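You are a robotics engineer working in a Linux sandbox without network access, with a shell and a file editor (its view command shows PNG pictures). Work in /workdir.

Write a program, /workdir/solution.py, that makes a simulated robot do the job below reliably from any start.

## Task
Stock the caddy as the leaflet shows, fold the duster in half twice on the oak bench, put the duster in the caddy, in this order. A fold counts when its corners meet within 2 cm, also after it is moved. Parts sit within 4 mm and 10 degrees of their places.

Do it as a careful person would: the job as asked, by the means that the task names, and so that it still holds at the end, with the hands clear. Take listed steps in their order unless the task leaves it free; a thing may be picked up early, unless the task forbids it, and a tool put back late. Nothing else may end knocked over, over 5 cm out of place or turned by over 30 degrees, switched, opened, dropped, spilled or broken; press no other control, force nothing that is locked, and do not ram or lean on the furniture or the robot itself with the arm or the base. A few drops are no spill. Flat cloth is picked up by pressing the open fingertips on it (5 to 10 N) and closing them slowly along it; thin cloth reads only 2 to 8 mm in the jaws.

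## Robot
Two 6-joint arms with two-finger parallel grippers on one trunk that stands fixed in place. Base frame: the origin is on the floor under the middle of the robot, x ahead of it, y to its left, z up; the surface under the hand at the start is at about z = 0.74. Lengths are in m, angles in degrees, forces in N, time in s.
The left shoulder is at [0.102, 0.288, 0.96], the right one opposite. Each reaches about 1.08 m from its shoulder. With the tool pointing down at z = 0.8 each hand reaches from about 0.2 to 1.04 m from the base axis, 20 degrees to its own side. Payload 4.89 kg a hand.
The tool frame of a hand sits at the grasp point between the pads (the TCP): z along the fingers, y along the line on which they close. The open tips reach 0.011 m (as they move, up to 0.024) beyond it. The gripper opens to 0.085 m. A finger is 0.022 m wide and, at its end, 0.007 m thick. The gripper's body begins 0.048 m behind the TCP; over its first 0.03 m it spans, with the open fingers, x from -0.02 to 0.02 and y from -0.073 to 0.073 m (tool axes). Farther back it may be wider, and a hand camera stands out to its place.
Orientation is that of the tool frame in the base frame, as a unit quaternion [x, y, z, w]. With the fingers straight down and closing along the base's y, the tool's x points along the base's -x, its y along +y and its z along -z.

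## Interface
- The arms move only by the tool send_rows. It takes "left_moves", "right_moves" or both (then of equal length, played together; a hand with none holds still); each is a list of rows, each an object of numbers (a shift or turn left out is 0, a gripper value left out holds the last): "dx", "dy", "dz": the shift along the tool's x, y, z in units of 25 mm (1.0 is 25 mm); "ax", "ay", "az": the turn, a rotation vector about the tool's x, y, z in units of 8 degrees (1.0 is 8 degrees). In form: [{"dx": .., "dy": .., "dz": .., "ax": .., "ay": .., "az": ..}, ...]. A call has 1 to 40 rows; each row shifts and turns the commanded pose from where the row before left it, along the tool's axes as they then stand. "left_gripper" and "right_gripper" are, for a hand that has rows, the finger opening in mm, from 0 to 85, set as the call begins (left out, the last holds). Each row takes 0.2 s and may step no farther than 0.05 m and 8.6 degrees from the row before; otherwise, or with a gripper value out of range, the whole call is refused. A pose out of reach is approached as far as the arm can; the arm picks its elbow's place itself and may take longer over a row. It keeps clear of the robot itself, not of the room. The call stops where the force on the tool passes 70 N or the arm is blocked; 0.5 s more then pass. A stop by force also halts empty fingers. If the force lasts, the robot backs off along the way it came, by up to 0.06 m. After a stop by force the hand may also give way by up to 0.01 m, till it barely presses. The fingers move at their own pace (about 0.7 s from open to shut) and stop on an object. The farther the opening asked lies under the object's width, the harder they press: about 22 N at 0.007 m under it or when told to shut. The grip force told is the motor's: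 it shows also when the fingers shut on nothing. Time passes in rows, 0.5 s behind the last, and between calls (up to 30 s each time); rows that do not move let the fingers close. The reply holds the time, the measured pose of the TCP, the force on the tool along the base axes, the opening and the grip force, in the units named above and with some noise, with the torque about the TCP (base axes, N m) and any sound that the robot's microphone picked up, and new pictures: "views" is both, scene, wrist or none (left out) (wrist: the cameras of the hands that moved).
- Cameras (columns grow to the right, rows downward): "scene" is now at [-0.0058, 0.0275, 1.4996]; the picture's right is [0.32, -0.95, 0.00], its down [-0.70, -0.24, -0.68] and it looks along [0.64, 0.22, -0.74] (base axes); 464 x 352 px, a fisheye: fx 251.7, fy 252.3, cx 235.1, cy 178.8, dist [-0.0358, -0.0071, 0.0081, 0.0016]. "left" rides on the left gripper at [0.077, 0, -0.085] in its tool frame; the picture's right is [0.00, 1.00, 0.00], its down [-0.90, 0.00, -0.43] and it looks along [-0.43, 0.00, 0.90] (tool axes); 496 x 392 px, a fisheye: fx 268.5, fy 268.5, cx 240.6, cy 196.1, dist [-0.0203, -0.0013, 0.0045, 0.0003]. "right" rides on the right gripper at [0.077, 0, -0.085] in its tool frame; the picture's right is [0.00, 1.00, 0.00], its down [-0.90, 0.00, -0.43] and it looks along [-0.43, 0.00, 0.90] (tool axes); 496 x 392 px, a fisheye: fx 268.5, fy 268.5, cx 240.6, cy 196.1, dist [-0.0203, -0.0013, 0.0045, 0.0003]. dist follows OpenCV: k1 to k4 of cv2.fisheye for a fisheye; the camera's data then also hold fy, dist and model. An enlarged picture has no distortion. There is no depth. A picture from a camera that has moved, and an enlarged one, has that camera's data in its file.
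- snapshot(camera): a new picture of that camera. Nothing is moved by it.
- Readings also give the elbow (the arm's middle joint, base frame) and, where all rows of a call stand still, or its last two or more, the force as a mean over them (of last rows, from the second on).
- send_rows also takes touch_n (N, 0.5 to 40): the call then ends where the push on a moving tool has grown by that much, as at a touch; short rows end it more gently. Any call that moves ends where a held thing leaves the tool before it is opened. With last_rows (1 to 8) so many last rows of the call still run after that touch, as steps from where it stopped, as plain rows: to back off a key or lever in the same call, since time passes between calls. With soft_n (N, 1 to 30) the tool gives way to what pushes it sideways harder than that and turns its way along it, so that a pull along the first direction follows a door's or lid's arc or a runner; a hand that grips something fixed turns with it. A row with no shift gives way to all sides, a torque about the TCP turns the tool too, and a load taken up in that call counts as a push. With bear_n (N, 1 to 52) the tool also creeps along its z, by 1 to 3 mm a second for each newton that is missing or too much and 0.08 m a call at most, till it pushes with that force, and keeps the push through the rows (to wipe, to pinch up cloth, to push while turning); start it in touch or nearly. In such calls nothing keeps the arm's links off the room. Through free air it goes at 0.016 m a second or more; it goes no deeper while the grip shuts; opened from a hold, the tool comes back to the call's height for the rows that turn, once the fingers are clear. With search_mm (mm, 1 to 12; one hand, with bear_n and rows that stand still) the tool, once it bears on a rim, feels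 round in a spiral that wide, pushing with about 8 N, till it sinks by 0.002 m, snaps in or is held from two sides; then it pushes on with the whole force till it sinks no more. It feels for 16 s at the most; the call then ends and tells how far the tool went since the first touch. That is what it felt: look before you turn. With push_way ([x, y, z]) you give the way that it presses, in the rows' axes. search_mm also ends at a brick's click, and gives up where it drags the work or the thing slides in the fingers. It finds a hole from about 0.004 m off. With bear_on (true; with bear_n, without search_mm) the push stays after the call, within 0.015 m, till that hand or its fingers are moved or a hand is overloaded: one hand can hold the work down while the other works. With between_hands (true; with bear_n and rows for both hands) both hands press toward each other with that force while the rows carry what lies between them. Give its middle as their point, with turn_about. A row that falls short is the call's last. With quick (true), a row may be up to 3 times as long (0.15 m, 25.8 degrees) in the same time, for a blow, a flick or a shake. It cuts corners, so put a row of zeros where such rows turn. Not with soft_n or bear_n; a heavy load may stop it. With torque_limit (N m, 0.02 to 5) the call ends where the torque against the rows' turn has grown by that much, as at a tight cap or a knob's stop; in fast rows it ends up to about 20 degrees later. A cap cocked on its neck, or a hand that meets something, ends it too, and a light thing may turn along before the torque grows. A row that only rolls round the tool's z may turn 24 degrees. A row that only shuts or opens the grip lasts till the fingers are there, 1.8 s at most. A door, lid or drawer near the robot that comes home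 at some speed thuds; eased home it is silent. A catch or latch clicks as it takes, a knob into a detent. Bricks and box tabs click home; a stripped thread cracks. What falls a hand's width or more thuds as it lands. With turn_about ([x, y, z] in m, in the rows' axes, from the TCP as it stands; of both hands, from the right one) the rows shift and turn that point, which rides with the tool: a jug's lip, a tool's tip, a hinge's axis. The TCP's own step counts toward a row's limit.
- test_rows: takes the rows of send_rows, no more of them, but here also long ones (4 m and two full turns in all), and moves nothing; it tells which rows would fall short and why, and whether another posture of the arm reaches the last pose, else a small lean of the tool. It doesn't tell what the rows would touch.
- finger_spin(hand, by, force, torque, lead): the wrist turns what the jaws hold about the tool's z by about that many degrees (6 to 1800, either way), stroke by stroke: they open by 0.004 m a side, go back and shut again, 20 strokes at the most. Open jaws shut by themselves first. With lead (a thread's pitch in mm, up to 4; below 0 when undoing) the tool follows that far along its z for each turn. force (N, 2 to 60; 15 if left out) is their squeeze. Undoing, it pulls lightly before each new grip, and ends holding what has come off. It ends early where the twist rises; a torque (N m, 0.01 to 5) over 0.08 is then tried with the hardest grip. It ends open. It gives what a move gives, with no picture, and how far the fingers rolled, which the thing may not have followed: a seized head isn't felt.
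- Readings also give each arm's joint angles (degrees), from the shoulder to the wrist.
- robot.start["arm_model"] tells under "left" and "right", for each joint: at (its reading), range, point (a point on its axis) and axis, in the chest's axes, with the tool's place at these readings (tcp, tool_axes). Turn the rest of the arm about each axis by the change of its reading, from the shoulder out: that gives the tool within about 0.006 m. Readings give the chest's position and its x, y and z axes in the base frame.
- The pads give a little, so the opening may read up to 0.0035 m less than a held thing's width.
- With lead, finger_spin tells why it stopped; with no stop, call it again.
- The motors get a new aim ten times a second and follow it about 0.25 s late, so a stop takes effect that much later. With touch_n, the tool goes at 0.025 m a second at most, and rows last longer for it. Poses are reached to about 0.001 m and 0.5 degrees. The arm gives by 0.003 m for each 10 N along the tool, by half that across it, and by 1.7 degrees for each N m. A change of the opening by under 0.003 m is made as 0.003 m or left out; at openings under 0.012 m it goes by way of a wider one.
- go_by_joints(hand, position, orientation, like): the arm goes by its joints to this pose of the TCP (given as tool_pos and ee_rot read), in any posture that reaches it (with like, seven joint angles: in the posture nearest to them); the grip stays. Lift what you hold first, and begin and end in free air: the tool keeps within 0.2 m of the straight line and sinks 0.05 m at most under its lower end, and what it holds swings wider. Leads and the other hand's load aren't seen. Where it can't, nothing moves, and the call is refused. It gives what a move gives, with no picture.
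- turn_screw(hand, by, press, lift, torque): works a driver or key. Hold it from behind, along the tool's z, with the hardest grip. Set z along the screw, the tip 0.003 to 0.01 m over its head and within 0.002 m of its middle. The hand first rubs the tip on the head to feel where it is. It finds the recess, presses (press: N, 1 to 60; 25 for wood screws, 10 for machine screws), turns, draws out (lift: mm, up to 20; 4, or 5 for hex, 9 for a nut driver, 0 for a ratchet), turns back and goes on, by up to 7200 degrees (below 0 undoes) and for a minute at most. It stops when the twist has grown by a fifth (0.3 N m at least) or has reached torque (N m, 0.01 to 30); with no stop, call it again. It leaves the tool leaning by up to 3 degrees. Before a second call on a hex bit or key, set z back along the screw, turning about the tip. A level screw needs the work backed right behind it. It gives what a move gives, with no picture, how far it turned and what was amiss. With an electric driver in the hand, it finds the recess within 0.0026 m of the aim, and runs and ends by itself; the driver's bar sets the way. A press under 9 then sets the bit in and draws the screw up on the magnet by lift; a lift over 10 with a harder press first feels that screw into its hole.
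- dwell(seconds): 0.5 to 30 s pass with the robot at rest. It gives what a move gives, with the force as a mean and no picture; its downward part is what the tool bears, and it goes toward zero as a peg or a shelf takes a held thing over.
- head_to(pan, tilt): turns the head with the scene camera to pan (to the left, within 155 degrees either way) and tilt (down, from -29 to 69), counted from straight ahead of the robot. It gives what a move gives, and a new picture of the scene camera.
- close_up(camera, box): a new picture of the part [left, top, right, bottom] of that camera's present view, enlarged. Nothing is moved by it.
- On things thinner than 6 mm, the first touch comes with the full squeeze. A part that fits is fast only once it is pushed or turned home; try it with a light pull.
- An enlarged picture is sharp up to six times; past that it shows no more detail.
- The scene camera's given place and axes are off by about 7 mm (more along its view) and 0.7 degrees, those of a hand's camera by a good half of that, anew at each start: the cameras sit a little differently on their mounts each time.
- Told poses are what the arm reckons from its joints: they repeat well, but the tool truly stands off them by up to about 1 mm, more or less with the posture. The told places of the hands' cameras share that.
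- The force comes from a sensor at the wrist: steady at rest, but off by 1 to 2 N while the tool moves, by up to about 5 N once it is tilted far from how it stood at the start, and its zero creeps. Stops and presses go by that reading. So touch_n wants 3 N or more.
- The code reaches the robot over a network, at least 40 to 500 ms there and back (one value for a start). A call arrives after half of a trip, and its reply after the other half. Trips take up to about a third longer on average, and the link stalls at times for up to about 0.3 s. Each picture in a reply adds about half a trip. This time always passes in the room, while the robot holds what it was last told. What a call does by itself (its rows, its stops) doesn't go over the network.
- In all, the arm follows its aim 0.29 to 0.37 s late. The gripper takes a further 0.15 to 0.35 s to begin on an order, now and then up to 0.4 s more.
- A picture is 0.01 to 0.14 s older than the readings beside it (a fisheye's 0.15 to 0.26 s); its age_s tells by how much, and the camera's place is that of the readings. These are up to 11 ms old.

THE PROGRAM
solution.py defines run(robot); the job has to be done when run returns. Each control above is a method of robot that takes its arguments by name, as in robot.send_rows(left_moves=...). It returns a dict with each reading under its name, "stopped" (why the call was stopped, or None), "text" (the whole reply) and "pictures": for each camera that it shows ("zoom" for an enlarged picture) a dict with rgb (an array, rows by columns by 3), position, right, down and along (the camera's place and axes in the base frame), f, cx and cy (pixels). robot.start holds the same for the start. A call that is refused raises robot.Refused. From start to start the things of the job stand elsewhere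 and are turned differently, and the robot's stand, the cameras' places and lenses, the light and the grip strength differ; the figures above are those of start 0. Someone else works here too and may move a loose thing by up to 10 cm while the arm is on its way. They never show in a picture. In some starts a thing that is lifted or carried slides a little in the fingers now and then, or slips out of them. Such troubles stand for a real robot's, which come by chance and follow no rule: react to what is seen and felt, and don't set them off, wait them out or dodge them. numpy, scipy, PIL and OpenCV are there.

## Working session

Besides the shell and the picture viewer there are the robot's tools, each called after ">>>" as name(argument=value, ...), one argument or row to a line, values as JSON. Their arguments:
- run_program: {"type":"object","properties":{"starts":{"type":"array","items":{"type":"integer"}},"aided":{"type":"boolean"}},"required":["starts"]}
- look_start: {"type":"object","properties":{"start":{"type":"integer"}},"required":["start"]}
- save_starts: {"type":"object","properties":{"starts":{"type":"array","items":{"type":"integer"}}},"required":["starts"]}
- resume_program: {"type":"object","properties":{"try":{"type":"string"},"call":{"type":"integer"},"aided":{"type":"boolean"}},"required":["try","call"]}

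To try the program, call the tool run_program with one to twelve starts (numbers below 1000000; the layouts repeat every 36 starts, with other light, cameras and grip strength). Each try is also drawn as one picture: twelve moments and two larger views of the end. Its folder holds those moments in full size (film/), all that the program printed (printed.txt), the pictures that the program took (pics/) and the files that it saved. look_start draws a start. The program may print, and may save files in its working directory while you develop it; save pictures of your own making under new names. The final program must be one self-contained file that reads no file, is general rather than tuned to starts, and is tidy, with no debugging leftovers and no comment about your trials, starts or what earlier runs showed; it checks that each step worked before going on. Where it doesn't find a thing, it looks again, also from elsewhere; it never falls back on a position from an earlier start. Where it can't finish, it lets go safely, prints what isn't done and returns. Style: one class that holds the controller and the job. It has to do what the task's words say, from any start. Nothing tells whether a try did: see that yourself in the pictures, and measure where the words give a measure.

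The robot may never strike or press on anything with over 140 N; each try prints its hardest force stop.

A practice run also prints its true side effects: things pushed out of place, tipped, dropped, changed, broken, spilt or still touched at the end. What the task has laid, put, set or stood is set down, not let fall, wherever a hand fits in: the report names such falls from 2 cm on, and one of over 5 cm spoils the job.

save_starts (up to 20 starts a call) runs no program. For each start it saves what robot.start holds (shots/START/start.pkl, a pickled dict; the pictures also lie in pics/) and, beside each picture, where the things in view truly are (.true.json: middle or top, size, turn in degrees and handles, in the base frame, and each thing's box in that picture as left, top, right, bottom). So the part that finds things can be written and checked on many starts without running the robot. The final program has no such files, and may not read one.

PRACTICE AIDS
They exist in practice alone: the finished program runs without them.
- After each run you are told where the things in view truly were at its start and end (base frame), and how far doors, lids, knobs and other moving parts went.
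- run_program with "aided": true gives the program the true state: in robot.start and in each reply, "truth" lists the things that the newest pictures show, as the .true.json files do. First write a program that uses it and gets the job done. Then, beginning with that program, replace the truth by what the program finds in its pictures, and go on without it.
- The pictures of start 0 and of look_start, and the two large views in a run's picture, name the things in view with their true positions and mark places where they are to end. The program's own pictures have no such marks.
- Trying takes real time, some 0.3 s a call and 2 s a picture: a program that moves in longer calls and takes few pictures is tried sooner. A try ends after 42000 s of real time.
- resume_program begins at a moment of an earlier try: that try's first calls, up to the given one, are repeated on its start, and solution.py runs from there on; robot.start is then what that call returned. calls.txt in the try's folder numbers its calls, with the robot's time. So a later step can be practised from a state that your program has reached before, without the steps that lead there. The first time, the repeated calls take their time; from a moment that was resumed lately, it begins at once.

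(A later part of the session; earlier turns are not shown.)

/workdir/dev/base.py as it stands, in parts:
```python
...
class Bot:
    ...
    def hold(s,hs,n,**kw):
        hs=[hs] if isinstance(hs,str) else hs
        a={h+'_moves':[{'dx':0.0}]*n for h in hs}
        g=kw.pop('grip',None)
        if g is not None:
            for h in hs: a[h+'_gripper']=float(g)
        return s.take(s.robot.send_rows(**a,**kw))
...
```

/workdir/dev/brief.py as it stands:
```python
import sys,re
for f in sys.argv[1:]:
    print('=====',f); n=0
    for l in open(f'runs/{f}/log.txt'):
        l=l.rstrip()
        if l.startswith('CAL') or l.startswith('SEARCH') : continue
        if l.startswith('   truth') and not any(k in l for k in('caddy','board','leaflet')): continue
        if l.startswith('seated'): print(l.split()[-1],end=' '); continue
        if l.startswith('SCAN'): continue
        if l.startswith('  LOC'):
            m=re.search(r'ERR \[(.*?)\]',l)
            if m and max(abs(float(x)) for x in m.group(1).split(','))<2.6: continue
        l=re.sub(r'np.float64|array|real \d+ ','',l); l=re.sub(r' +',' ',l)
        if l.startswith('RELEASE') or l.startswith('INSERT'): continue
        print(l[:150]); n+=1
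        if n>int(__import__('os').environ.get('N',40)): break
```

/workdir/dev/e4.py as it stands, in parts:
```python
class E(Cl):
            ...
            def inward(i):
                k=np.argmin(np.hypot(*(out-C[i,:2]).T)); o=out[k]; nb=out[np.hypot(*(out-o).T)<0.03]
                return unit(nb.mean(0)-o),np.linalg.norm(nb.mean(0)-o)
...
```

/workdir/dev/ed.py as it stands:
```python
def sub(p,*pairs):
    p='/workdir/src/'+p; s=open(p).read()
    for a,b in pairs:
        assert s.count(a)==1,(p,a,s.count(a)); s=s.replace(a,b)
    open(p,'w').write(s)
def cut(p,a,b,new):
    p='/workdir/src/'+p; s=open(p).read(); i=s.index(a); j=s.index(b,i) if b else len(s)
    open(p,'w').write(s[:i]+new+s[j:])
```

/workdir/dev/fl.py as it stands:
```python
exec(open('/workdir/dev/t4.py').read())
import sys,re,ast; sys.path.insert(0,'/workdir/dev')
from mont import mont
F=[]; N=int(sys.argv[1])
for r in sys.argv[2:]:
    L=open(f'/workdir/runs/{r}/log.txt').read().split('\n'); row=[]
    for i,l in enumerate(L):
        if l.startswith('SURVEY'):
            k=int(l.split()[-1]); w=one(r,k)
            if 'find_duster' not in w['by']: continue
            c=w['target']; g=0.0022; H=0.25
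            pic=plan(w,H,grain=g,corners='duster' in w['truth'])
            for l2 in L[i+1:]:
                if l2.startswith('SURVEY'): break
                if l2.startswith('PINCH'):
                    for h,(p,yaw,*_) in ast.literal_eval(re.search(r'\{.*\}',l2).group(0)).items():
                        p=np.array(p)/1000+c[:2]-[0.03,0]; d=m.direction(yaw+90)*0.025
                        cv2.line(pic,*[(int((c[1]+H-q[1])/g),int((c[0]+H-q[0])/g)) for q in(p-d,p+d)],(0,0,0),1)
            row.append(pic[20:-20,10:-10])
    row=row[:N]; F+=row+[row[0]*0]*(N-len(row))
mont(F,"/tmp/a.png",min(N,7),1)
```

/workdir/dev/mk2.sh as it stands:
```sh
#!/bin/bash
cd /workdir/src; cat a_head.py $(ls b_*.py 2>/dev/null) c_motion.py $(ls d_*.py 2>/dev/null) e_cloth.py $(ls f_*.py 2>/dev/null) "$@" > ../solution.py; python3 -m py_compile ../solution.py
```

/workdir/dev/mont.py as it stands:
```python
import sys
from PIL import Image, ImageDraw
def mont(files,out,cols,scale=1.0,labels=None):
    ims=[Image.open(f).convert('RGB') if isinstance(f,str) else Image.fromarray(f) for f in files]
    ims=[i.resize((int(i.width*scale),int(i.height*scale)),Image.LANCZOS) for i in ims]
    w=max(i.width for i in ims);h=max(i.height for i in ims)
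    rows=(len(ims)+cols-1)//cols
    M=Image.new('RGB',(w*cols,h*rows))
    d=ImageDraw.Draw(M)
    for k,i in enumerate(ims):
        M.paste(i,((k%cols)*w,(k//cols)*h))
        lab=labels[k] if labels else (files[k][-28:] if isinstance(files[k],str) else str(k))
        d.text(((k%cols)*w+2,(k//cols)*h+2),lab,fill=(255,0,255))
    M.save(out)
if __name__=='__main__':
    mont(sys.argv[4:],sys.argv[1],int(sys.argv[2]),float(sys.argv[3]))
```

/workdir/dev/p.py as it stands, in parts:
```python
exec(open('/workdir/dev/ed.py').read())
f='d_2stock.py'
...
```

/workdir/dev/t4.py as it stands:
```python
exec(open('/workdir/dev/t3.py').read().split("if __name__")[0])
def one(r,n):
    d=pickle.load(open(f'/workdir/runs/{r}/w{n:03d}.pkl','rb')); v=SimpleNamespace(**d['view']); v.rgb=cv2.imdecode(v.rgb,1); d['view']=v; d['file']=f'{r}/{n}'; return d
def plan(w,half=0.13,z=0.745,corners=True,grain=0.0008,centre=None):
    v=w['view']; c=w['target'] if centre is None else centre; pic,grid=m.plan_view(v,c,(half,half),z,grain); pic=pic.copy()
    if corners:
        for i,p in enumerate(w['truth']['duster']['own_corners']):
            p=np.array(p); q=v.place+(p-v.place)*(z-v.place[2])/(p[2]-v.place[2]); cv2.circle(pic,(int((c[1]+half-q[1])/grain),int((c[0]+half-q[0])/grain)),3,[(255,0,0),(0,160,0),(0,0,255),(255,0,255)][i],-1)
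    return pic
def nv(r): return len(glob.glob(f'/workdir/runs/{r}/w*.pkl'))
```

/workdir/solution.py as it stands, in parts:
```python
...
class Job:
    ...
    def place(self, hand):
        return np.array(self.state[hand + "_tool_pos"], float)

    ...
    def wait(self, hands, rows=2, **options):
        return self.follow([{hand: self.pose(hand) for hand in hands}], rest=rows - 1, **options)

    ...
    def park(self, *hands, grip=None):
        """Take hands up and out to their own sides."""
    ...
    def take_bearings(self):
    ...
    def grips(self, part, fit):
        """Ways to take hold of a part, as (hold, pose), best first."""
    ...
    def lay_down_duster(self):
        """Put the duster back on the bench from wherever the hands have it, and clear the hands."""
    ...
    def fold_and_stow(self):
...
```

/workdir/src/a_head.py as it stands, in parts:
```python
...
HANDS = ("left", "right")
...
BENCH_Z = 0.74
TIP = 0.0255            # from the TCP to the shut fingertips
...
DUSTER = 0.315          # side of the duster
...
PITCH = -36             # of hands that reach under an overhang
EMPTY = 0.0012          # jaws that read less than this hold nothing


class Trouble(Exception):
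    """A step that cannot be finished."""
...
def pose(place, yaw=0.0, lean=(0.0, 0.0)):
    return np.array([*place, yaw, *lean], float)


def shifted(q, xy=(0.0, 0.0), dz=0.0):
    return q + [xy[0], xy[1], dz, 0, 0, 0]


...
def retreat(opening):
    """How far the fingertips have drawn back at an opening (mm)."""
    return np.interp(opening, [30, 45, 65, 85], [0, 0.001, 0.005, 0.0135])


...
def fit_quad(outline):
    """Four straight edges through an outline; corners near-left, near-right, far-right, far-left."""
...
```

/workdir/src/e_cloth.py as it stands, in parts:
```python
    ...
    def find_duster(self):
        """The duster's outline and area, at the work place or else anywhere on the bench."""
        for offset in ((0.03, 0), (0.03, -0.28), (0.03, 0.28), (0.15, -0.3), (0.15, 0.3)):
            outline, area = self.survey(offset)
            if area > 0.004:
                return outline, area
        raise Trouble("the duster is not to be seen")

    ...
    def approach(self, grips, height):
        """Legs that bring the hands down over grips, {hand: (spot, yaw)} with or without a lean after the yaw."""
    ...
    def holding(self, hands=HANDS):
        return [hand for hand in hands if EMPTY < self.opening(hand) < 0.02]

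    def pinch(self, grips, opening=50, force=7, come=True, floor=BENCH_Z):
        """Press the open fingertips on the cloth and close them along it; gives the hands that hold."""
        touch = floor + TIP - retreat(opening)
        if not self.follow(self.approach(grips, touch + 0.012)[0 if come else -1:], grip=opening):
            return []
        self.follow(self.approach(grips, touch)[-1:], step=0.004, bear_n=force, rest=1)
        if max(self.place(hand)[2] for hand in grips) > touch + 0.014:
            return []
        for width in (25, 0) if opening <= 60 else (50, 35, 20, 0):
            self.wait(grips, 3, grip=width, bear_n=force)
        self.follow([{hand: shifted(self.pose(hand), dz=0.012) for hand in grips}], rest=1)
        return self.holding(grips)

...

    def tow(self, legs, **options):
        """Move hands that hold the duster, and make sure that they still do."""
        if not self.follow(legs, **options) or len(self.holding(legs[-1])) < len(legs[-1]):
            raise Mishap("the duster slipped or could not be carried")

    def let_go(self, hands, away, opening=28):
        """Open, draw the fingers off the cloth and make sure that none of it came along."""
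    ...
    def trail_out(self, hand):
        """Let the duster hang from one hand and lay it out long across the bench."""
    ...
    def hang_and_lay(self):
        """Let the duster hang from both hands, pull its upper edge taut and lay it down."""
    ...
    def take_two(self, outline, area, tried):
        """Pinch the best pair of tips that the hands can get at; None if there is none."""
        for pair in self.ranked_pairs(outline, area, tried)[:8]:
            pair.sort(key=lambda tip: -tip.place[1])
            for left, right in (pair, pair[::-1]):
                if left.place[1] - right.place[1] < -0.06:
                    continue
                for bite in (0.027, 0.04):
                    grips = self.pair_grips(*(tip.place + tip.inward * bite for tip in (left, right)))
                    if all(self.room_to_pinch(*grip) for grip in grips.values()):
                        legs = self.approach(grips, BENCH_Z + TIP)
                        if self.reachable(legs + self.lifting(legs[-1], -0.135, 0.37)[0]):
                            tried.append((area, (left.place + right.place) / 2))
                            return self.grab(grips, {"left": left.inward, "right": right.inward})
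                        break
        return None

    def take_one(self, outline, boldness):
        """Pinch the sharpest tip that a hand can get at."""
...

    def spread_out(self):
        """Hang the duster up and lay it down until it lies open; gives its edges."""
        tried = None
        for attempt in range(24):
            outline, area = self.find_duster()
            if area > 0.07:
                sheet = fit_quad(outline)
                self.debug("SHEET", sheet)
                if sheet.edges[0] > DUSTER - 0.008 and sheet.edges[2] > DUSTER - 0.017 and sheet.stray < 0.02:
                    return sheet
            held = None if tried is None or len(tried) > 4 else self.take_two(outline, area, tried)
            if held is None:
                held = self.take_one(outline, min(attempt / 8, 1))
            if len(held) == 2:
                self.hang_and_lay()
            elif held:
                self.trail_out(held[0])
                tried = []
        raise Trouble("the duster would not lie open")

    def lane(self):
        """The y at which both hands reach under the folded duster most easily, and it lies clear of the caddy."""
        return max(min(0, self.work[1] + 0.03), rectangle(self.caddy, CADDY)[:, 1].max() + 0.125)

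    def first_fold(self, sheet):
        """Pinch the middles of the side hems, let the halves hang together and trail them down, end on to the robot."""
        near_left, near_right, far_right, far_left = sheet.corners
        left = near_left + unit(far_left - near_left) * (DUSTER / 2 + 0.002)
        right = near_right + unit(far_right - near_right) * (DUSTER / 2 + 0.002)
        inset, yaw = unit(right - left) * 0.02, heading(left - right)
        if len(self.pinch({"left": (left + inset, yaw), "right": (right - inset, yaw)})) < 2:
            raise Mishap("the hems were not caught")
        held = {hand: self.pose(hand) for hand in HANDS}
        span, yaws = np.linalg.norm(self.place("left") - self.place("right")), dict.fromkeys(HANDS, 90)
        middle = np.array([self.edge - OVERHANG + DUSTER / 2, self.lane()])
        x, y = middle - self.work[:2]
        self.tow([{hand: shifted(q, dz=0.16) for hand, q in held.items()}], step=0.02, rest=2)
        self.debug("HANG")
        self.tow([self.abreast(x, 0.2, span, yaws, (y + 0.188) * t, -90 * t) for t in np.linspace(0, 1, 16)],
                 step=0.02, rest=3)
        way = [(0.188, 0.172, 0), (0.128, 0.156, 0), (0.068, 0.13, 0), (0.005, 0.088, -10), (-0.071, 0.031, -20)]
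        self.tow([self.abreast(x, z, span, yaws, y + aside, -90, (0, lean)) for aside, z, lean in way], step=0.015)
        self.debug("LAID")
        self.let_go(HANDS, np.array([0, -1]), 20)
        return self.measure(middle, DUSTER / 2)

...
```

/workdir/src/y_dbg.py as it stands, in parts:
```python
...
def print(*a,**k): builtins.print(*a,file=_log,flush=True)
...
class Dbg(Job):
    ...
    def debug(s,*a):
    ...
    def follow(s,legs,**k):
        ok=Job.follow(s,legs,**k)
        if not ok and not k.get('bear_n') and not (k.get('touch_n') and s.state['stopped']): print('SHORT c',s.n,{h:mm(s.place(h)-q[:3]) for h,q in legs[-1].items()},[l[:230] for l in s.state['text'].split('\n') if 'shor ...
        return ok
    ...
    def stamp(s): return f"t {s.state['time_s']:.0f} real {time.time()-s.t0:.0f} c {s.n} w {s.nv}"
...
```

View /tmp/a.png

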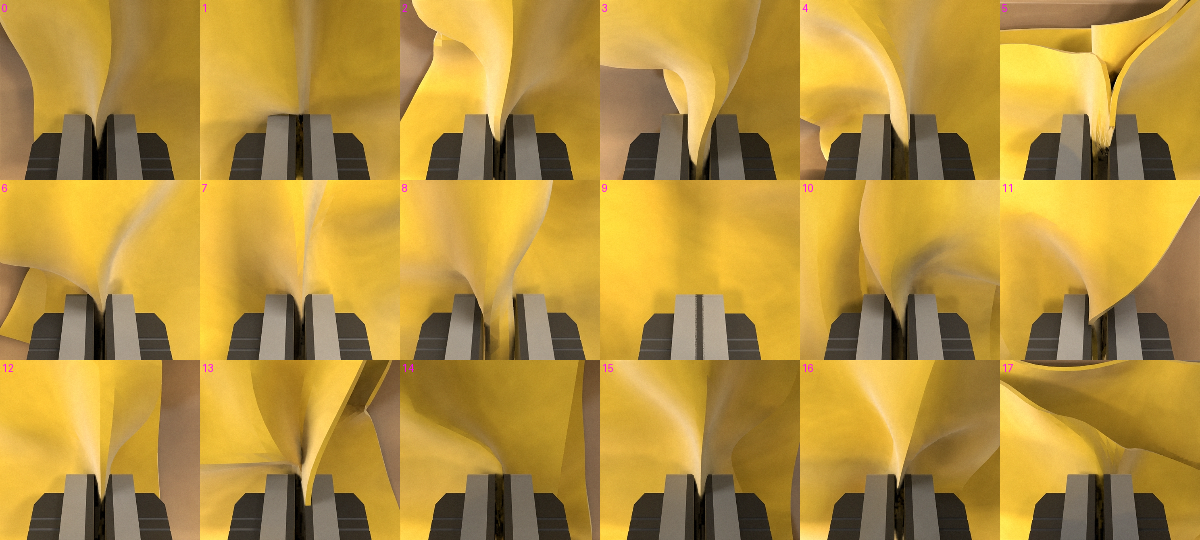

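```bash
cd /workdir; sed -i 's/row=row\[:N\]/row=row[-N:]/' dev/fl.py; python dev/fl.py 7 045_start154 045_start124 045_start193 045_start168; for s in 154 124 193 168; do echo == $s; sed -n '/STOCKED/,$p' runs/045_start$s/log.txt | grep -E "^(SHEET|TROUBLE|Folding|SHORT|STOP|MEASURE|JUT)" | sed -E 's/ real.* w / w/; s/ gaps.*\]\]//; s/SHEET edges//' | cut -c1-100 | tr '\n' ';'; echo; done
```

```text
== 154
 [282.5, 283.5, 272.5, 284.1] stray 27.8; [282.8, 310.8, 279.5, 301.4] stray 12.4; [311.1, 299.1, 315.4, 300.8] stray 12.1;MEASURE first_fold edges [155.2, 314.1, 160.5, 319.5] stray 5.6;JUT [0.021  0.0218] 0.019;MEASURE second_fold edges [158.6, 159.6, 161.0, 159.7] stray 4.5;JUT [0.0175 0.0175] 0.019;TROUBLE 'time cap';
== 124
 [272.5, 317.3, 283.0, 282.2] stray 17.8; [317.2, 315.5, 305.5, 307.1] stray 8.5;MEASURE first_fold edges [155.3, 310.0, 158.5, 318.8] stray 10.3;JUT [0.02   0.0228] 0.019;MEASURE second_fold edges [163.3, 156.5, 157.3, 163.8] stray 3.8;JUT [0.0255 0.0225] 0.019;MEASURE stow edges [160.0, 158.6, 158.3, 161.7] stray 4.4;
== 193
 [317.1, 254.8, 310.5, 292.5] stray 10.8;MEASURE first_fold edges [156.9, 313.6, 155.9, 301.7] stray 8.0;JUT [0.013  0.0228] 0.014001514441744248;MEASURE second_fold edges [184.1, 135.8, 156.9, 168.9] stray 10.6;JUT [0.0247 0.0177] 0.019;MEASURE stow edges [193.0, 98.5, 141.4, 168.7] stray 48.1;
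== 168
 [282.9, 281.2, 273.5, 290.1] stray 26.6; [285.7, 309.0, 275.3, 319.6] stray 3.8; [312.7, 261.3, 315.6, 253.1] stray 11.7;MEASURE first_fold edges [154.3, 315.7, 158.0, 315.8] stray 6.7;JUT [0.018 0.023] 0.019;MEASURE second_fold edges [157.7, 145.5, 165.1, 167.3] stray 8.9;JUT [0.0185 0.0055] 0.002333585740290799;Folding anew: the duster does not jut over the bench's edge as it should.;Folding anew: the duster slipped or could not be carried.;TROUBLE 'time cap';
```

View /tmp/a.png

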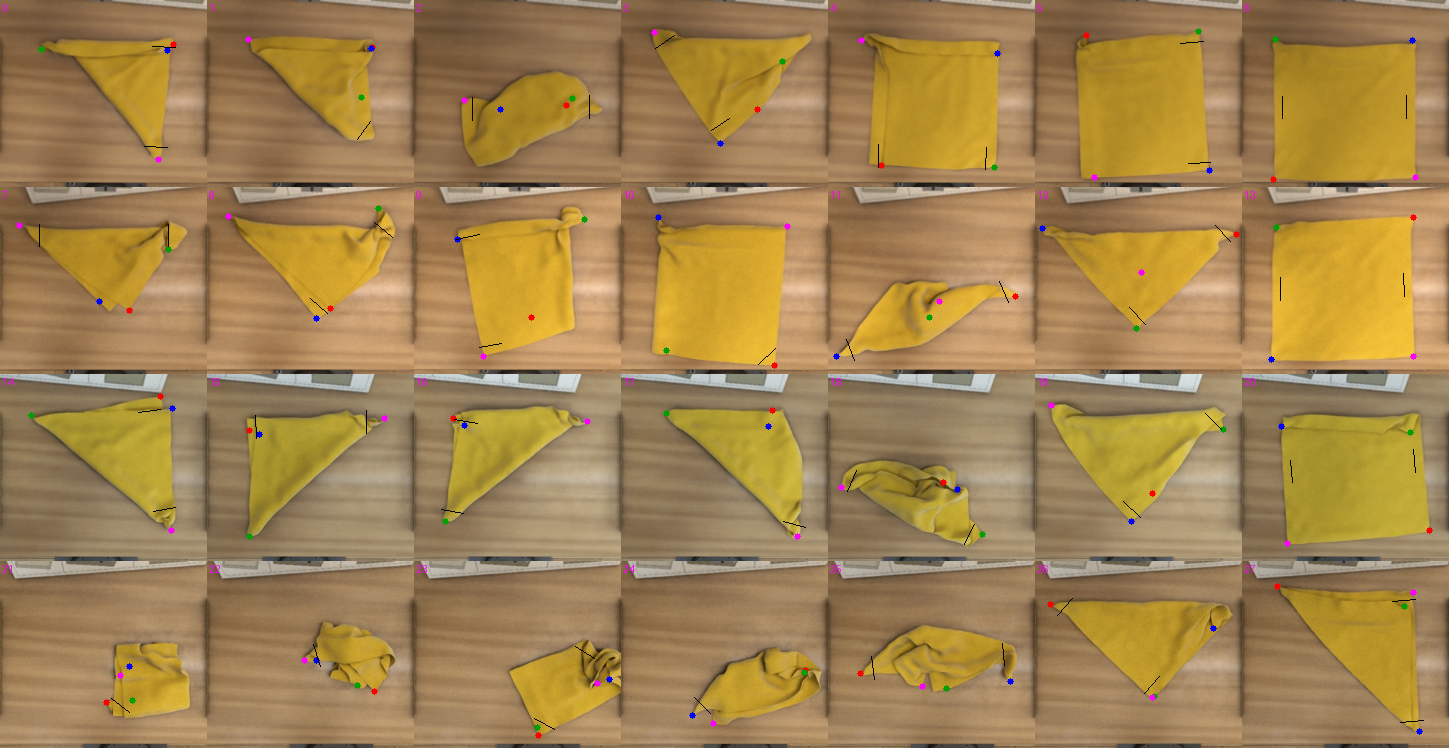

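```bash
cd /workdir && for d in runs/045_start* runs/028_start*; do grep -E "^(SHEET|MEASURE first_fold|FOLD1|MEASURE f)" -A1 $d/log.txt | grep -B3 -A1 -m1 "MEASURE" | grep -E "^SHEET|TRUE" | sed -E 's/ gaps.*//; s/.*d01,12,23,30,02,13//; s/ t [0-9]+ real.*//; s/SHEET edges//' | grep -v "^--" | awk 'NR==1||NR==3' | tr '\n' ' '; echo ${d#runs/}; done | cut -c1-120; sed -n '/def stock/,$p' src/d_2stock.py | head -60; cat src/z2.py | head -30
```

```text
 [317.3, 280.4, 306.3, 262.8] stray 7.5  [11, 308, 11, 313, 315, 306] 045_start116
 [313.8, 312.4, 314.7, 311.0] stray 8.8  [315, 19, 315, 9, 314, 317] 045_start117
045_start122
 [317.2, 315.5, 305.5, 307.1] stray 8.5  [310, 16, 316, 25, 325, 301] 045_start124
 [315.3, 286.2, 313.2, 285.6] stray 9.5  [313, 9, 314, 8, 317, 310] 045_start140
045_start142
 [311.1, 299.1, 315.4, 300.8] stray 12.1  [7, 316, 7, 314, 317, 313] 045_start154
 [312.7, 261.3, 315.6, 253.1] stray 11.7  [11, 314, 11, 312, 315, 311] 045_start168
 [312.2, 278.6, 313.5, 281.3] stray 7.4  [312, 22, 315, 12, 320, 307] 045_start184
045_start185
 [317.1, 254.8, 310.5, 292.5] stray 10.8  [19, 306, 15, 312, 311, 308] 045_start193
 [313.5, 293.3, 307.3, 263.7] stray 7.1  [316, 4, 310, 10, 317, 309] 045_start214
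 [314.9, 312.3, 308.9, 315.9] stray 6.4  [17, 316, 13, 313, 321, 307] 028_start180
 [317.8, 282.6, 310.9, 283.9] stray 4.2  [316, 12, 316, 7, 320, 312] 028_start181
 [313.4, 280.9, 310.0, 294.7] stray 13.9  [3, 315, 5, 316, 316, 315] 028_start184
 [314.1, 286.4, 317.2, 288.2] stray 7.1  [11, 315, 12, 314, 322, 307] 028_start185
 [312.3, 314.7, 311.3, 308.9] stray 8.2  [12, 314, 9, 314, 322, 306] 028_start187
 [313.4, 279.3, 312.5, 288.5] stray 4.7  [309, 10, 313, 5, 317, 305] 028_start191
 [313.8, 278.0, 310.0, 261.9] stray 9.2  [303, 6, 303, 8, 302, 304] 028_start199
 [310.2, 309.4, 314.3, 314.3] stray 5.5  [312, 6, 310, 6, 315, 307] 028_start200
 [313.2, 289.0, 314.2, 280.5] stray 5.0  [8, 314, 4, 314, 317, 311] 028_start201
 [317.0, 315.6, 319.3, 313.8] stray 5.3  [4, 316, 6, 316, 318, 314] 028_start202
 [316.6, 283.8, 302.5, 284.3] stray 6.2  [10, 310, 9, 314, 316, 308] 028_start203
 [313.6, 268.2, 317.0, 269.0] stray 4.5  [315, 6, 311, 13, 320, 306] 028_start210
    def stock_part(self, part):
        """Pass the part on, from wherever it is, until the right hand has tried it in its hole."""
        last = None
        for attempt in range(10):
            fit = self.find_part(part)
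            moved = last is None or np.linalg.norm(fit.foot - last.foot) > 0.004
            last, hold = fit, self.pick(part, fit, moved)
            if hold is None:
                continue
            ready = hold.hand == "right" and hold.angle == 0
            if ready and self.insert(hold, part):
                return
            self.set_down(hold, part, attempt)
            if ready:
                return
        raise Trouble(f"the {part.name} could not be brought to its hole")

    def stock(self):
        missing = PARTS
        for _ in range(16):
            self.stock_part(missing[0])
            missing = self.missing_parts()
            if not missing:
                return
        raise Trouble("the parts would not stay in their holes")
NAMES=['stubby brush','air puffer','cleaner bottle','swab tube']
def run(robot):
    s=Dbg(robot); s.from_truth(); D=[]; P={}
    def keep(tag,v,hand):
        for t in s.truth:
            if 'top' not in t: P[t['name']]=t
        D.append(dict(tag=tag,view=v,truth=dict(P),hand=hand,pose=s.pose(hand))); pickle.dump(D,open('d.pkl','wb'))
    for t in s.truth:
        if 'top' not in t: P[t['name']]=t
    s.follow([{'left':pose([0.52,0.42,1.1]),'right':pose([0.6,-0.27,1.1])}],grip=0,rest=1)
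    keep('caddy',s.enlarge('right',[[0.6+i*0.28,-0.27+j*0.3,0.76] for i in (-1,0,1) for j in (-1,0,1)]),'right')
    c=np.array(P['caddy']['centre'][:2])+[0.102,0]
    pts=[at(c+[i*0.04,j*0.115],0.77) for i in (-1,1) for j in (-1,0,1)]
    for yaw,off,h in ((0,(0.05,0),0.3),(0,(0.09,0.0),0.13),(90,(0,0.15),0.2),(90,(-0.04,0.06),0.14),(-70,(0,-0.1),0.16)):
        ok=s.move('right',pose(at(c+off,0.77+h),yaw),rest=2); keep('cal',s.enlarge('right',pts),'right')
    s.park('right')
    b=s.work[:2]+[0.04,0.27]
    keep('over',s.look_down('left',b,(0.24,0.19),0.36),'left')
    s.move('left',pose(at(b+[-0.05,-0.12],1.02),60),rest=2)
    keep('obl',s.enlarge('left',[at(b+[i*0.22,j*0.16],z) for i in (-1,0,1) for j in (-1,0,1) for z in (0.74,0.84)]),'left')
    for n in NAMES:
        p=np.array(P[n]['centre']); yaw=s.easy_yaw('left',p,s.dice.uniform(0,180))
        s.move('left',pose(at(p,0.93),yaw),rest=2,grip=60)
        keep('near '+n,s.enlarge('left',[p+[i*0.09,j*0.09,k*0.04] for i in (-1,1) for j in (-1,1) for k in (-1,1)]),'left')
    if robot.start['truth'] and abs(s.dice.uniform())<2:
        s.move("left",pose(at(b+[0.0,-0.16],0.93),90),pose(at(b+[0.0,-0.16],0.88),90,(0,-25)),rest=2,grip=85)
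        for n in NAMES:
            p=np.array(P[n]['centre'])
            keep('side '+n,s.enlarge('left',[p+[i*0.04,j*0.04,k*0.05] for i in (-1,1) for j in (-1,1) for k in (-1,1)]),'left')
```

```bash
cd /workdir && cat src/d_1bearings.py; N=30 python dev/brief.py 045_start185 | cut -c1-190 | tail -32
```

```text
    # ---------------------------------------------------------------- taking one's bearings

    def find_caddy(self, grip=0):
        """Look where the caddy was, and then elsewhere; gives the view that shows it."""
        places = [((0.58, -0.25), 0.26, 0.58), ((0.55, 0.0), 0.26, 0.58), ((0.5, -0.45), 0.26, 0.58)]
        if self.caddy is not None:
            places.insert(0, (self.caddy[:2], 0.16, 0.42))
        for centre, half, distance in places:
            view = self.look("right", at(centre, CADDY_Z), (half, half * 1.2, 0.02), distance, (-20, 0), grip=grip)
            frame, score = match_caddy(view, np.array(centre), (half + 0.12, half + 0.16))
            if score > 0.37:
                self.caddy = frame
                return view
        raise Trouble("the caddy is not to be seen")

    def calibrate(self, hand):
        """Find how the hand's camera sits on its mount, from several views of the empty holes."""
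        self.mount[hand] = np.zeros(6)
        toward = heading(placed(self.caddy, HOLES[1]) - BASE_AXIS[hand])
        slant = -direction(toward) * (12 if hand == "right" else 33)
        guess, sights = np.r_[np.zeros(6), self.caddy], []
        doubt = np.array([0.004, 0.004, 0.007, 0.007, 0.007, 0.007, 0.02, 0.02, 5])

        def misfit(p):
            holes = placed(p[6:], HOLES)
            off = [(project(remounted(view, p[:6]), at(holes[i], HOLE_Z)) - pixel) / view.scale
                   for view, i, pixel in sights]
            return np.r_[np.ravel(off) / 0.0002, (p - np.r_[np.zeros(6), self.caddy]) / doubt]

        for distance, yaw in ((0.4, 0), (0.22, 0), (0.29, 65), (0.29, -85)):
            row = at(placed(guess[6:], HOLES.mean(0)), HOLE_Z)
            view = self.look(hand, row, (0.04, 0.115, 0), distance, slant, yaw)
            better = remounted(view, guess[:6])
            for i, hole in enumerate(placed(guess[6:], HOLES)):
                found = fit_hole(better, hole, HOLE_RADII[i])
                if found is not None:
                    sights.append((view, i, project(better, at(found, HOLE_Z))))
            fit = least_squares(misfit, guess, x_scale=doubt, loss="soft_l1", f_scale=2)
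            guess = fit.x
        if len(sights) < 11 or np.std(fit.fun[:-9]) > 3:
            return False
        self.mount[hand], self.caddy = guess[:6], guess[6:]
        return True

    def map_bench(self):
        """Find the bench's front edge, the board, the duster and the free stretch in between."""
        centre = self.caddy[:2] + [-0.02, 0.4]
        views = [self.look("left", at(centre, BENCH_Z), (0.22, 0.34, 0), 0.56, slant) for slant in ((-16, 0), (0, 0))]
        self.edge = front_edge(views, centre - [0.16, 0.06])
        picture, grid = plan_view(views[1], centre, (0.26, 0.4), BENCH_Z + 0.009, 0.002)
        self.heap = largest_outline(is_duster(picture), grid)[0]
        board, area = largest_outline(is_board(picture), grid)
        self.board = cv2.boxPoints(cv2.minAreaRect(np.float32(board * 1000))) / 1000 if area > 0.01 else None
        right = rectangle(self.caddy, CADDY)[:, 1].max()
        left = right + 0.46 if self.board is None else self.board[:, 1].min()
        self.work = np.array([self.edge + 0.168, (left + right) / 2, BENCH_Z])

    def take_bearings(self):
        for hand in ("right", "left"):
            for attempt in range(3):
                if self.caddy is None or attempt:
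                    self.find_caddy()
                if self.calibrate(hand):
                    break
        self.map_bench()
===== 045_start185
CADDY [ 0.542 -0.284 0. ] [0.548, -0.275, 0.755] t 6 c 3 w 1
MAP edge-caddy -0.1885 work [0.5262 0.062 0.74 ] board [0.5537 0.3642] [0.548, 0.365, 0.744] t 49 c 24 w 11
 LOC cleaner bottle c [453.2, 431.8, 787.6] tilt 0 hd 0 q [0.41 0.51] tot 1510 ERR [-0.8, -0.2, 2.6] truetilt 0 0.4s
PICK brush ('left', 0, 0.0241, ([ 0.576, 0.311, 0.797, 0.229, -0.229, -0. ])) t 74 c 37 w 16
INHAND brush ang 0 d [0.0, 0.0, 0.0] 0 best 0.70 gain 0.00 truemid-exp [-0.2, 0.2, -3.2] tilt 0 w 17
INHAND brush ang 0 d [0.0, 0.0, 0.0] 0 best 0.70 gain 0.00 truemid-exp [-0.8, -0.1, -3.5] tilt 0 w 18
INHAND brush ang 0 d [0.0, 0.0, 0.0] 0 best 0.72 gain 0.00 truemid-exp [-0.2, 0.6, -2.7] tilt 1 w 19
INHAND brush ang 0 d [0.0, 0.0, 0.0] 0 best 0.74 gain 0.00 truemid-exp [-1.0, 0.2, -3.2] tilt 0 w 20
INHAND brush ang 0 d [0.0, 0.0, 0.0] 0 best 0.73 gain 0.00 truemid-exp [-0.7, 0.1, -2.6] tilt 0 w 21
INHAND brush ang 0 d [0.0, 0.0, 0.0] 0 best 0.74 gain 0.00 truemid-exp [-0.3, 0.1, -2.5] tilt 1 w 22
INHAND brush ang 0 d [0.0, 0.0, 0.0] 0 best 0.74 gain 0.00 truemid-exp [-0.6, 0.1, -3.1] tilt 0 w 23
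 LOC brush c [479.5, 130.9, 773.8] tilt 0 hd 0 q [0.77 0.62] tot 1525 ERR [0.5, -0.1, -3.2] truetilt 0 1.2s
PICK brush ('right', 0, 0.0241, ([ 0.48 , 0.131, 0.787, 41.327, 0.174, 0.188])) t 114 c 65 w 26
INHAND brush ang 0 d [0.0, 0.0, 0.0] 0 best 0.64 gain 0.00 truemid-exp [1.3, -0.1, -3.4] tilt 1 w 27
INHAND brush ang 0 d [0.0, 0.0, 0.0] 0 best 0.64 gain 0.00 truemid-exp [0.7, -0.2, -3.6] tilt 1 w 28
INHAND brush ang 0 d [0.0, 0.0, 0.0] 0 best 0.64 gain 0.00 truemid-exp [1.2, -0.4, -3.4] tilt 1 w 29
INHAND brush ang 0 d [0.0, 0.0, 0.0] 0 best 0.63 gain 0.00 truemid-exp [0.4, -0.5, -3.6] tilt 1 w 30
INHAND brush ang 0 d [0.0, 0.0, 0.0] 0 best 0.60 gain 0.00 truemid-exp [0.9, -0.4, -4.0] tilt 1 w 31
INHAND brush ang 0 d [0.0, 0.0, 0.0] 0 best 0.60 gain 0.00 truemid-exp [1.4, 0.1, -3.7] tilt 1 w 32
INHAND brush ang 0 d [0.0, 0.0, 0.0] 0 best 0.62 gain 0.00 truemid-exp [0.9, -0.1, -3.5] tilt 1 w 33
INHAND brush ang 0 d [0.0, 0.0, 0.0] 0 best 0.60 gain 0.00 truemid-exp [0.9, -0.0, -4.2] tilt 1 w 34
INHAND brush ang 0 d [0.0, 0.0, 0.0] 0 best 0.67 gain 0.00 truemid-exp [0.9, -0.1, -3.1] tilt 1 w 35
INHAND brush ang 0 d [0.0, 0.0, 0.0] 0 best 0.68 gain 0.00 truemid-exp [0.7, -0.7, -3.3] tilt 1 w 36
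INHAND brush ang 0 d [0.0, 0.0, 0.0] 0 best 0.70 gain 0.00 truemid-exp [0.5, -0.3, -4.0] tilt 1 w 37
HOLE [ 0.0009 -0.0001]
INHAND brush ang 0 d [0.0, 0.0, 0.0] 0 best 0.69 gain 0.00 truemid-exp [0.6, -0.1, -3.3] tilt 1 w 39
INHAND brush ang 0 d [0.0, 0.0, 0.0] 0 best 0.65 gain 0.00 truemid-exp [1.5, -0.3, -3.4] tilt 1 w 40
INHAND brush ang 0 d [0.0, 0.0, 0.0] 0 best 0.56 gain 0.00 truemid-exp [0.8, 0.5, -3.8] tilt 1 w 41
INHAND brush ang 0 d [0.0, 0.0, 0.0] 0 best 0.58 gain 0.00 truemid-exp [1.2, -0.3, -3.5] tilt 1 w 42
TOUCH -0.0037 [-0.8, 1.1, 0.1] 54.0
CADDY [ 0.5467 -0.2768 0. ] [0.548, -0.276, 0.755] t 148 c 101 w 43
```

```bash
cd /workdir && python - <<'E'
exec(open('/workdir/dev/ed.py').read())
sub('a_head.py',("EMPTY = 0.0012          # jaws that read less than this hold nothing\n","EMPTY = 0.0012          # jaws that read less than this hold nothing\nONE_LAYER = 0.0025      # and less than this, a nip of a single layer\n"))
cut('e_cloth.py','    def pinch(self','    def tow(self','''    def pinch(self, grips, opening=50, force=7):
        """Press the open fingertips on the cloth under them and close them along it; gives the hands that hold."""
        touch = BENCH_Z + TIP - retreat(opening)
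        if not self.follow(self.approach(grips, touch + 0.012)[-1:], grip=opening):
            return []
        self.follow(self.approach(grips, touch)[-1:], step=0.004, bear_n=force, rest=1)
        if max(self.place(hand)[2] for hand in grips) > touch + 0.014:
            return []
        for width in np.linspace(opening, 0, 3 if opening <= 50 else 5)[1:]:
            self.wait(grips, 3, grip=width, bear_n=force)
        self.follow([{hand: shifted(self.pose(hand), dz=0.012) for hand in grips}], rest=1)
        return self.holding(grips)

    def hover(self, grips):
        return self.follow(self.approach(grips, BENCH_Z + TIP + 0.012), grip=50)

    def grab(self, grips, inward, peeler=None):
        """Pinch, and try again farther in where a hand got nothing; the peeler is to get the top layer alone."""
        def deeper(hands, bite):
            return {hand: (grips[hand][0] + inward[hand] * bite, grips[hand][1]) for hand in hands}

        held = []
        if self.hover(grips):
            for bite, opening in ((0, 50), (0.008, 65), (0.016, 65)):
                empty = [hand for hand in grips if hand not in (*held, peeler)]
                held += self.pinch(deeper(empty, bite), opening) if empty else []
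            if peeler:
                for bite in (0.016, 0.028, 0.008, 0.04, 0.022):
                    if self.pinch(deeper([peeler], bite), 30, 5) and self.opening(peeler) < ONE_LAYER:
                        break
                held += self.holding([peeler])
        loose = [hand for hand in grips if hand not in held]
        if loose:
            self.let_go(loose, np.zeros(2), 50)
        return held

''')
sub('e_cloth.py',
('''                            tried.append((area, (left.place + right.place) / 2))
                            return self.grab(grips, {"left": left.inward, "right": right.inward})
''','''                            blunter = "left" if left.bend > right.bend else "right"
                            peeler = blunter if tried and area < 0.06 else None
                            tried.append((area, (left.place + right.place) / 2))
                            return self.grab(grips, {"left": left.inward, "right": right.inward}, peeler)
'''),
('''        if len(self.pinch({"left": (left + inset, yaw), "right": (right - inset, yaw)})) < 2:
''','''        grips = {"left": (left + inset, yaw), "right": (right - inset, yaw)}
        if not self.hover(grips) or len(self.pinch(grips)) < 2:
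'''))
cut('e_cloth.py','    def spread_out(self','    def lane(self','''    def spread_out(self):
        """Hang the duster up and lay it down until it lies open; gives its edges."""
        tried = None
        for attempt in range(30):
            outline, area = self.find_duster()
            if area > 0.07:
                sheet = fit_quad(outline)
                self.debug("SHEET", sheet)
                near, right, far, left = DUSTER - sheet.edges
                if near < 0.008 and far < 0.017 and max(left, right) < 0.052 and abs(left - right) < 0.025 \\
                        and sheet.stray < 0.016:
                    return sheet
            stuck = tried is None or sum((then > 0.07) == (area > 0.07) for then, _ in tried) > 4
            held = None if stuck else self.take_two(outline, area, tried)
            if held is None:
                held = self.take_one(outline, min(attempt / 8, 1))
            try:
                if len(held) == 2:
                    self.hang_and_lay()
                elif held:
                    self.trail_out(held[0])
                    tried = []
            except Mishap:
                self.lay_down_duster()
                tried = []
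        raise Trouble("the duster would not lie open")

''')
E
cat > src/z9.py <<'E'
def run(robot):
    s=Dbg(robot); s.cap=800
    try:
        s.take_bearings(); s.fold_and_stow(); print('DONE',s.stamp()); s.park(*HANDS)
    except (Trouble,KeyError) as e: print('TROUBLE',e)
    except Exception: print(traceback.format_exc())
E
bash dev/mk2.sh y_dbg.py z9.py; python -m pyflakes solution.py 2>/dev/null | head; grep -E "^(PICK|INSERT|RELEASE|SHORT|STOP|TROUBLE|TOUCH|TEST|   truth)" runs/045_start185/log.txt | sed -E 's/ real [0-9]+//; s/array//; s/ +/ /g' | cut -c1-150 | sed -n '8,40p'
```

```text
 truth: stubby brush [0.479, 0.131, 0.799] tilt 0 yaw -66.0 c 51
 truth: stubby brush [0.479, 0.131, 0.778] tilt 0 yaw -66.0 c 53
RELEASE left [ 0.4785 0.1308 0.7878 -23.1815 -0.2906 0.2935] [0.2, -0.2, 0.0] 0.0241 t 88 c 53 w 23
PICK brush ('right', 0, 0.0241, ([ 0.48 , 0.131, 0.787, 41.327, 0.174, 0.188])) t 114 c 65 w 26
 truth: stubby brush [0.48, 0.109, 0.8] tilt 1 yaw -65.0 c 66
 truth: stubby brush [0.484, 0.078, 0.8] tilt 1 yaw -64.0 c 68
 truth: stubby brush [0.485, 0.047, 0.8] tilt 1 yaw -63.0 c 70
 truth: stubby brush [0.487, 0.016, 0.8] tilt 1 yaw -61.0 c 72
 truth: stubby brush [0.49, -0.015, 0.801] tilt 1 yaw -61.0 c 74
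 truth: stubby brush [0.49, -0.047, 0.8] tilt 1 yaw -59.0 c 76
 truth: stubby brush [0.51, -0.079, 0.8] tilt 1 yaw -58.0 c 78
 truth: stubby brush [0.529, -0.112, 0.801] tilt 1 yaw -57.0 c 80
 truth: stubby brush [0.547, -0.145, 0.828] tilt 1 yaw -55.0 c 82
 truth: stubby brush [0.567, -0.178, 0.833] tilt 1 yaw -54.0 c 84
 truth: stubby brush [0.579, -0.199, 0.83] tilt 1 yaw -53.0 c 86
 truth: stubby brush [0.592, -0.201, 0.833] tilt 1 yaw -53.0 c 89
 truth: stubby brush [0.619, -0.2, 0.834] tilt 1 yaw -53.0 c 91
 truth: stubby brush [0.638, -0.2, 0.834] tilt 1 yaw -53.0 c 93
 truth: stubby brush [0.649, -0.2, 0.827] tilt 1 yaw -53.0 c 95
 truth: stubby brush [0.651, -0.201, 0.792] tilt 1 yaw -52.0 c 97
TOUCH -0.0037 [-0.8, 1.1, 0.1] 54.0
RELEASE right [ 0.651 -0.1998 0.8009 54.4118 -0.2563 -0.0029] [-0.8, 1.1, 0.1] 0.0241 t 142 c 97 w 42
INSERT brush True t 145 c 99 w 42
PICK air puffer ('left', 0, 0.0352, ([ 0.425, 0.361, 0.801, 18.303, 0.131, -0.095])) t 170 c 111 w 46
 truth: air puffer [0.447, 0.343, 0.804] tilt 0 yaw 80.0 c 113
 truth: air puffer [0.478, 0.313, 0.805] tilt 0 yaw 74.0 c 115
 truth: air puffer [0.509, 0.284, 0.805] tilt 0 yaw 67.0 c 117
 truth: air puffer [0.527, 0.254, 0.805] tilt 0 yaw 62.0 c 119
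 truth: air puffer [0.515, 0.224, 0.805] tilt 0 yaw 57.0 c 121
 truth: air puffer [0.503, 0.194, 0.804] tilt 0 yaw 53.0 c 123
 truth: air puffer [0.491, 0.162, 0.805] tilt 0 yaw 47.0 c 125
 truth: air puffer [0.483, 0.142, 0.805] tilt 0 yaw 45.0 c 127
 truth: air puffer [0.479, 0.132, 0.803] tilt 0 yaw 43.0 c 129
```

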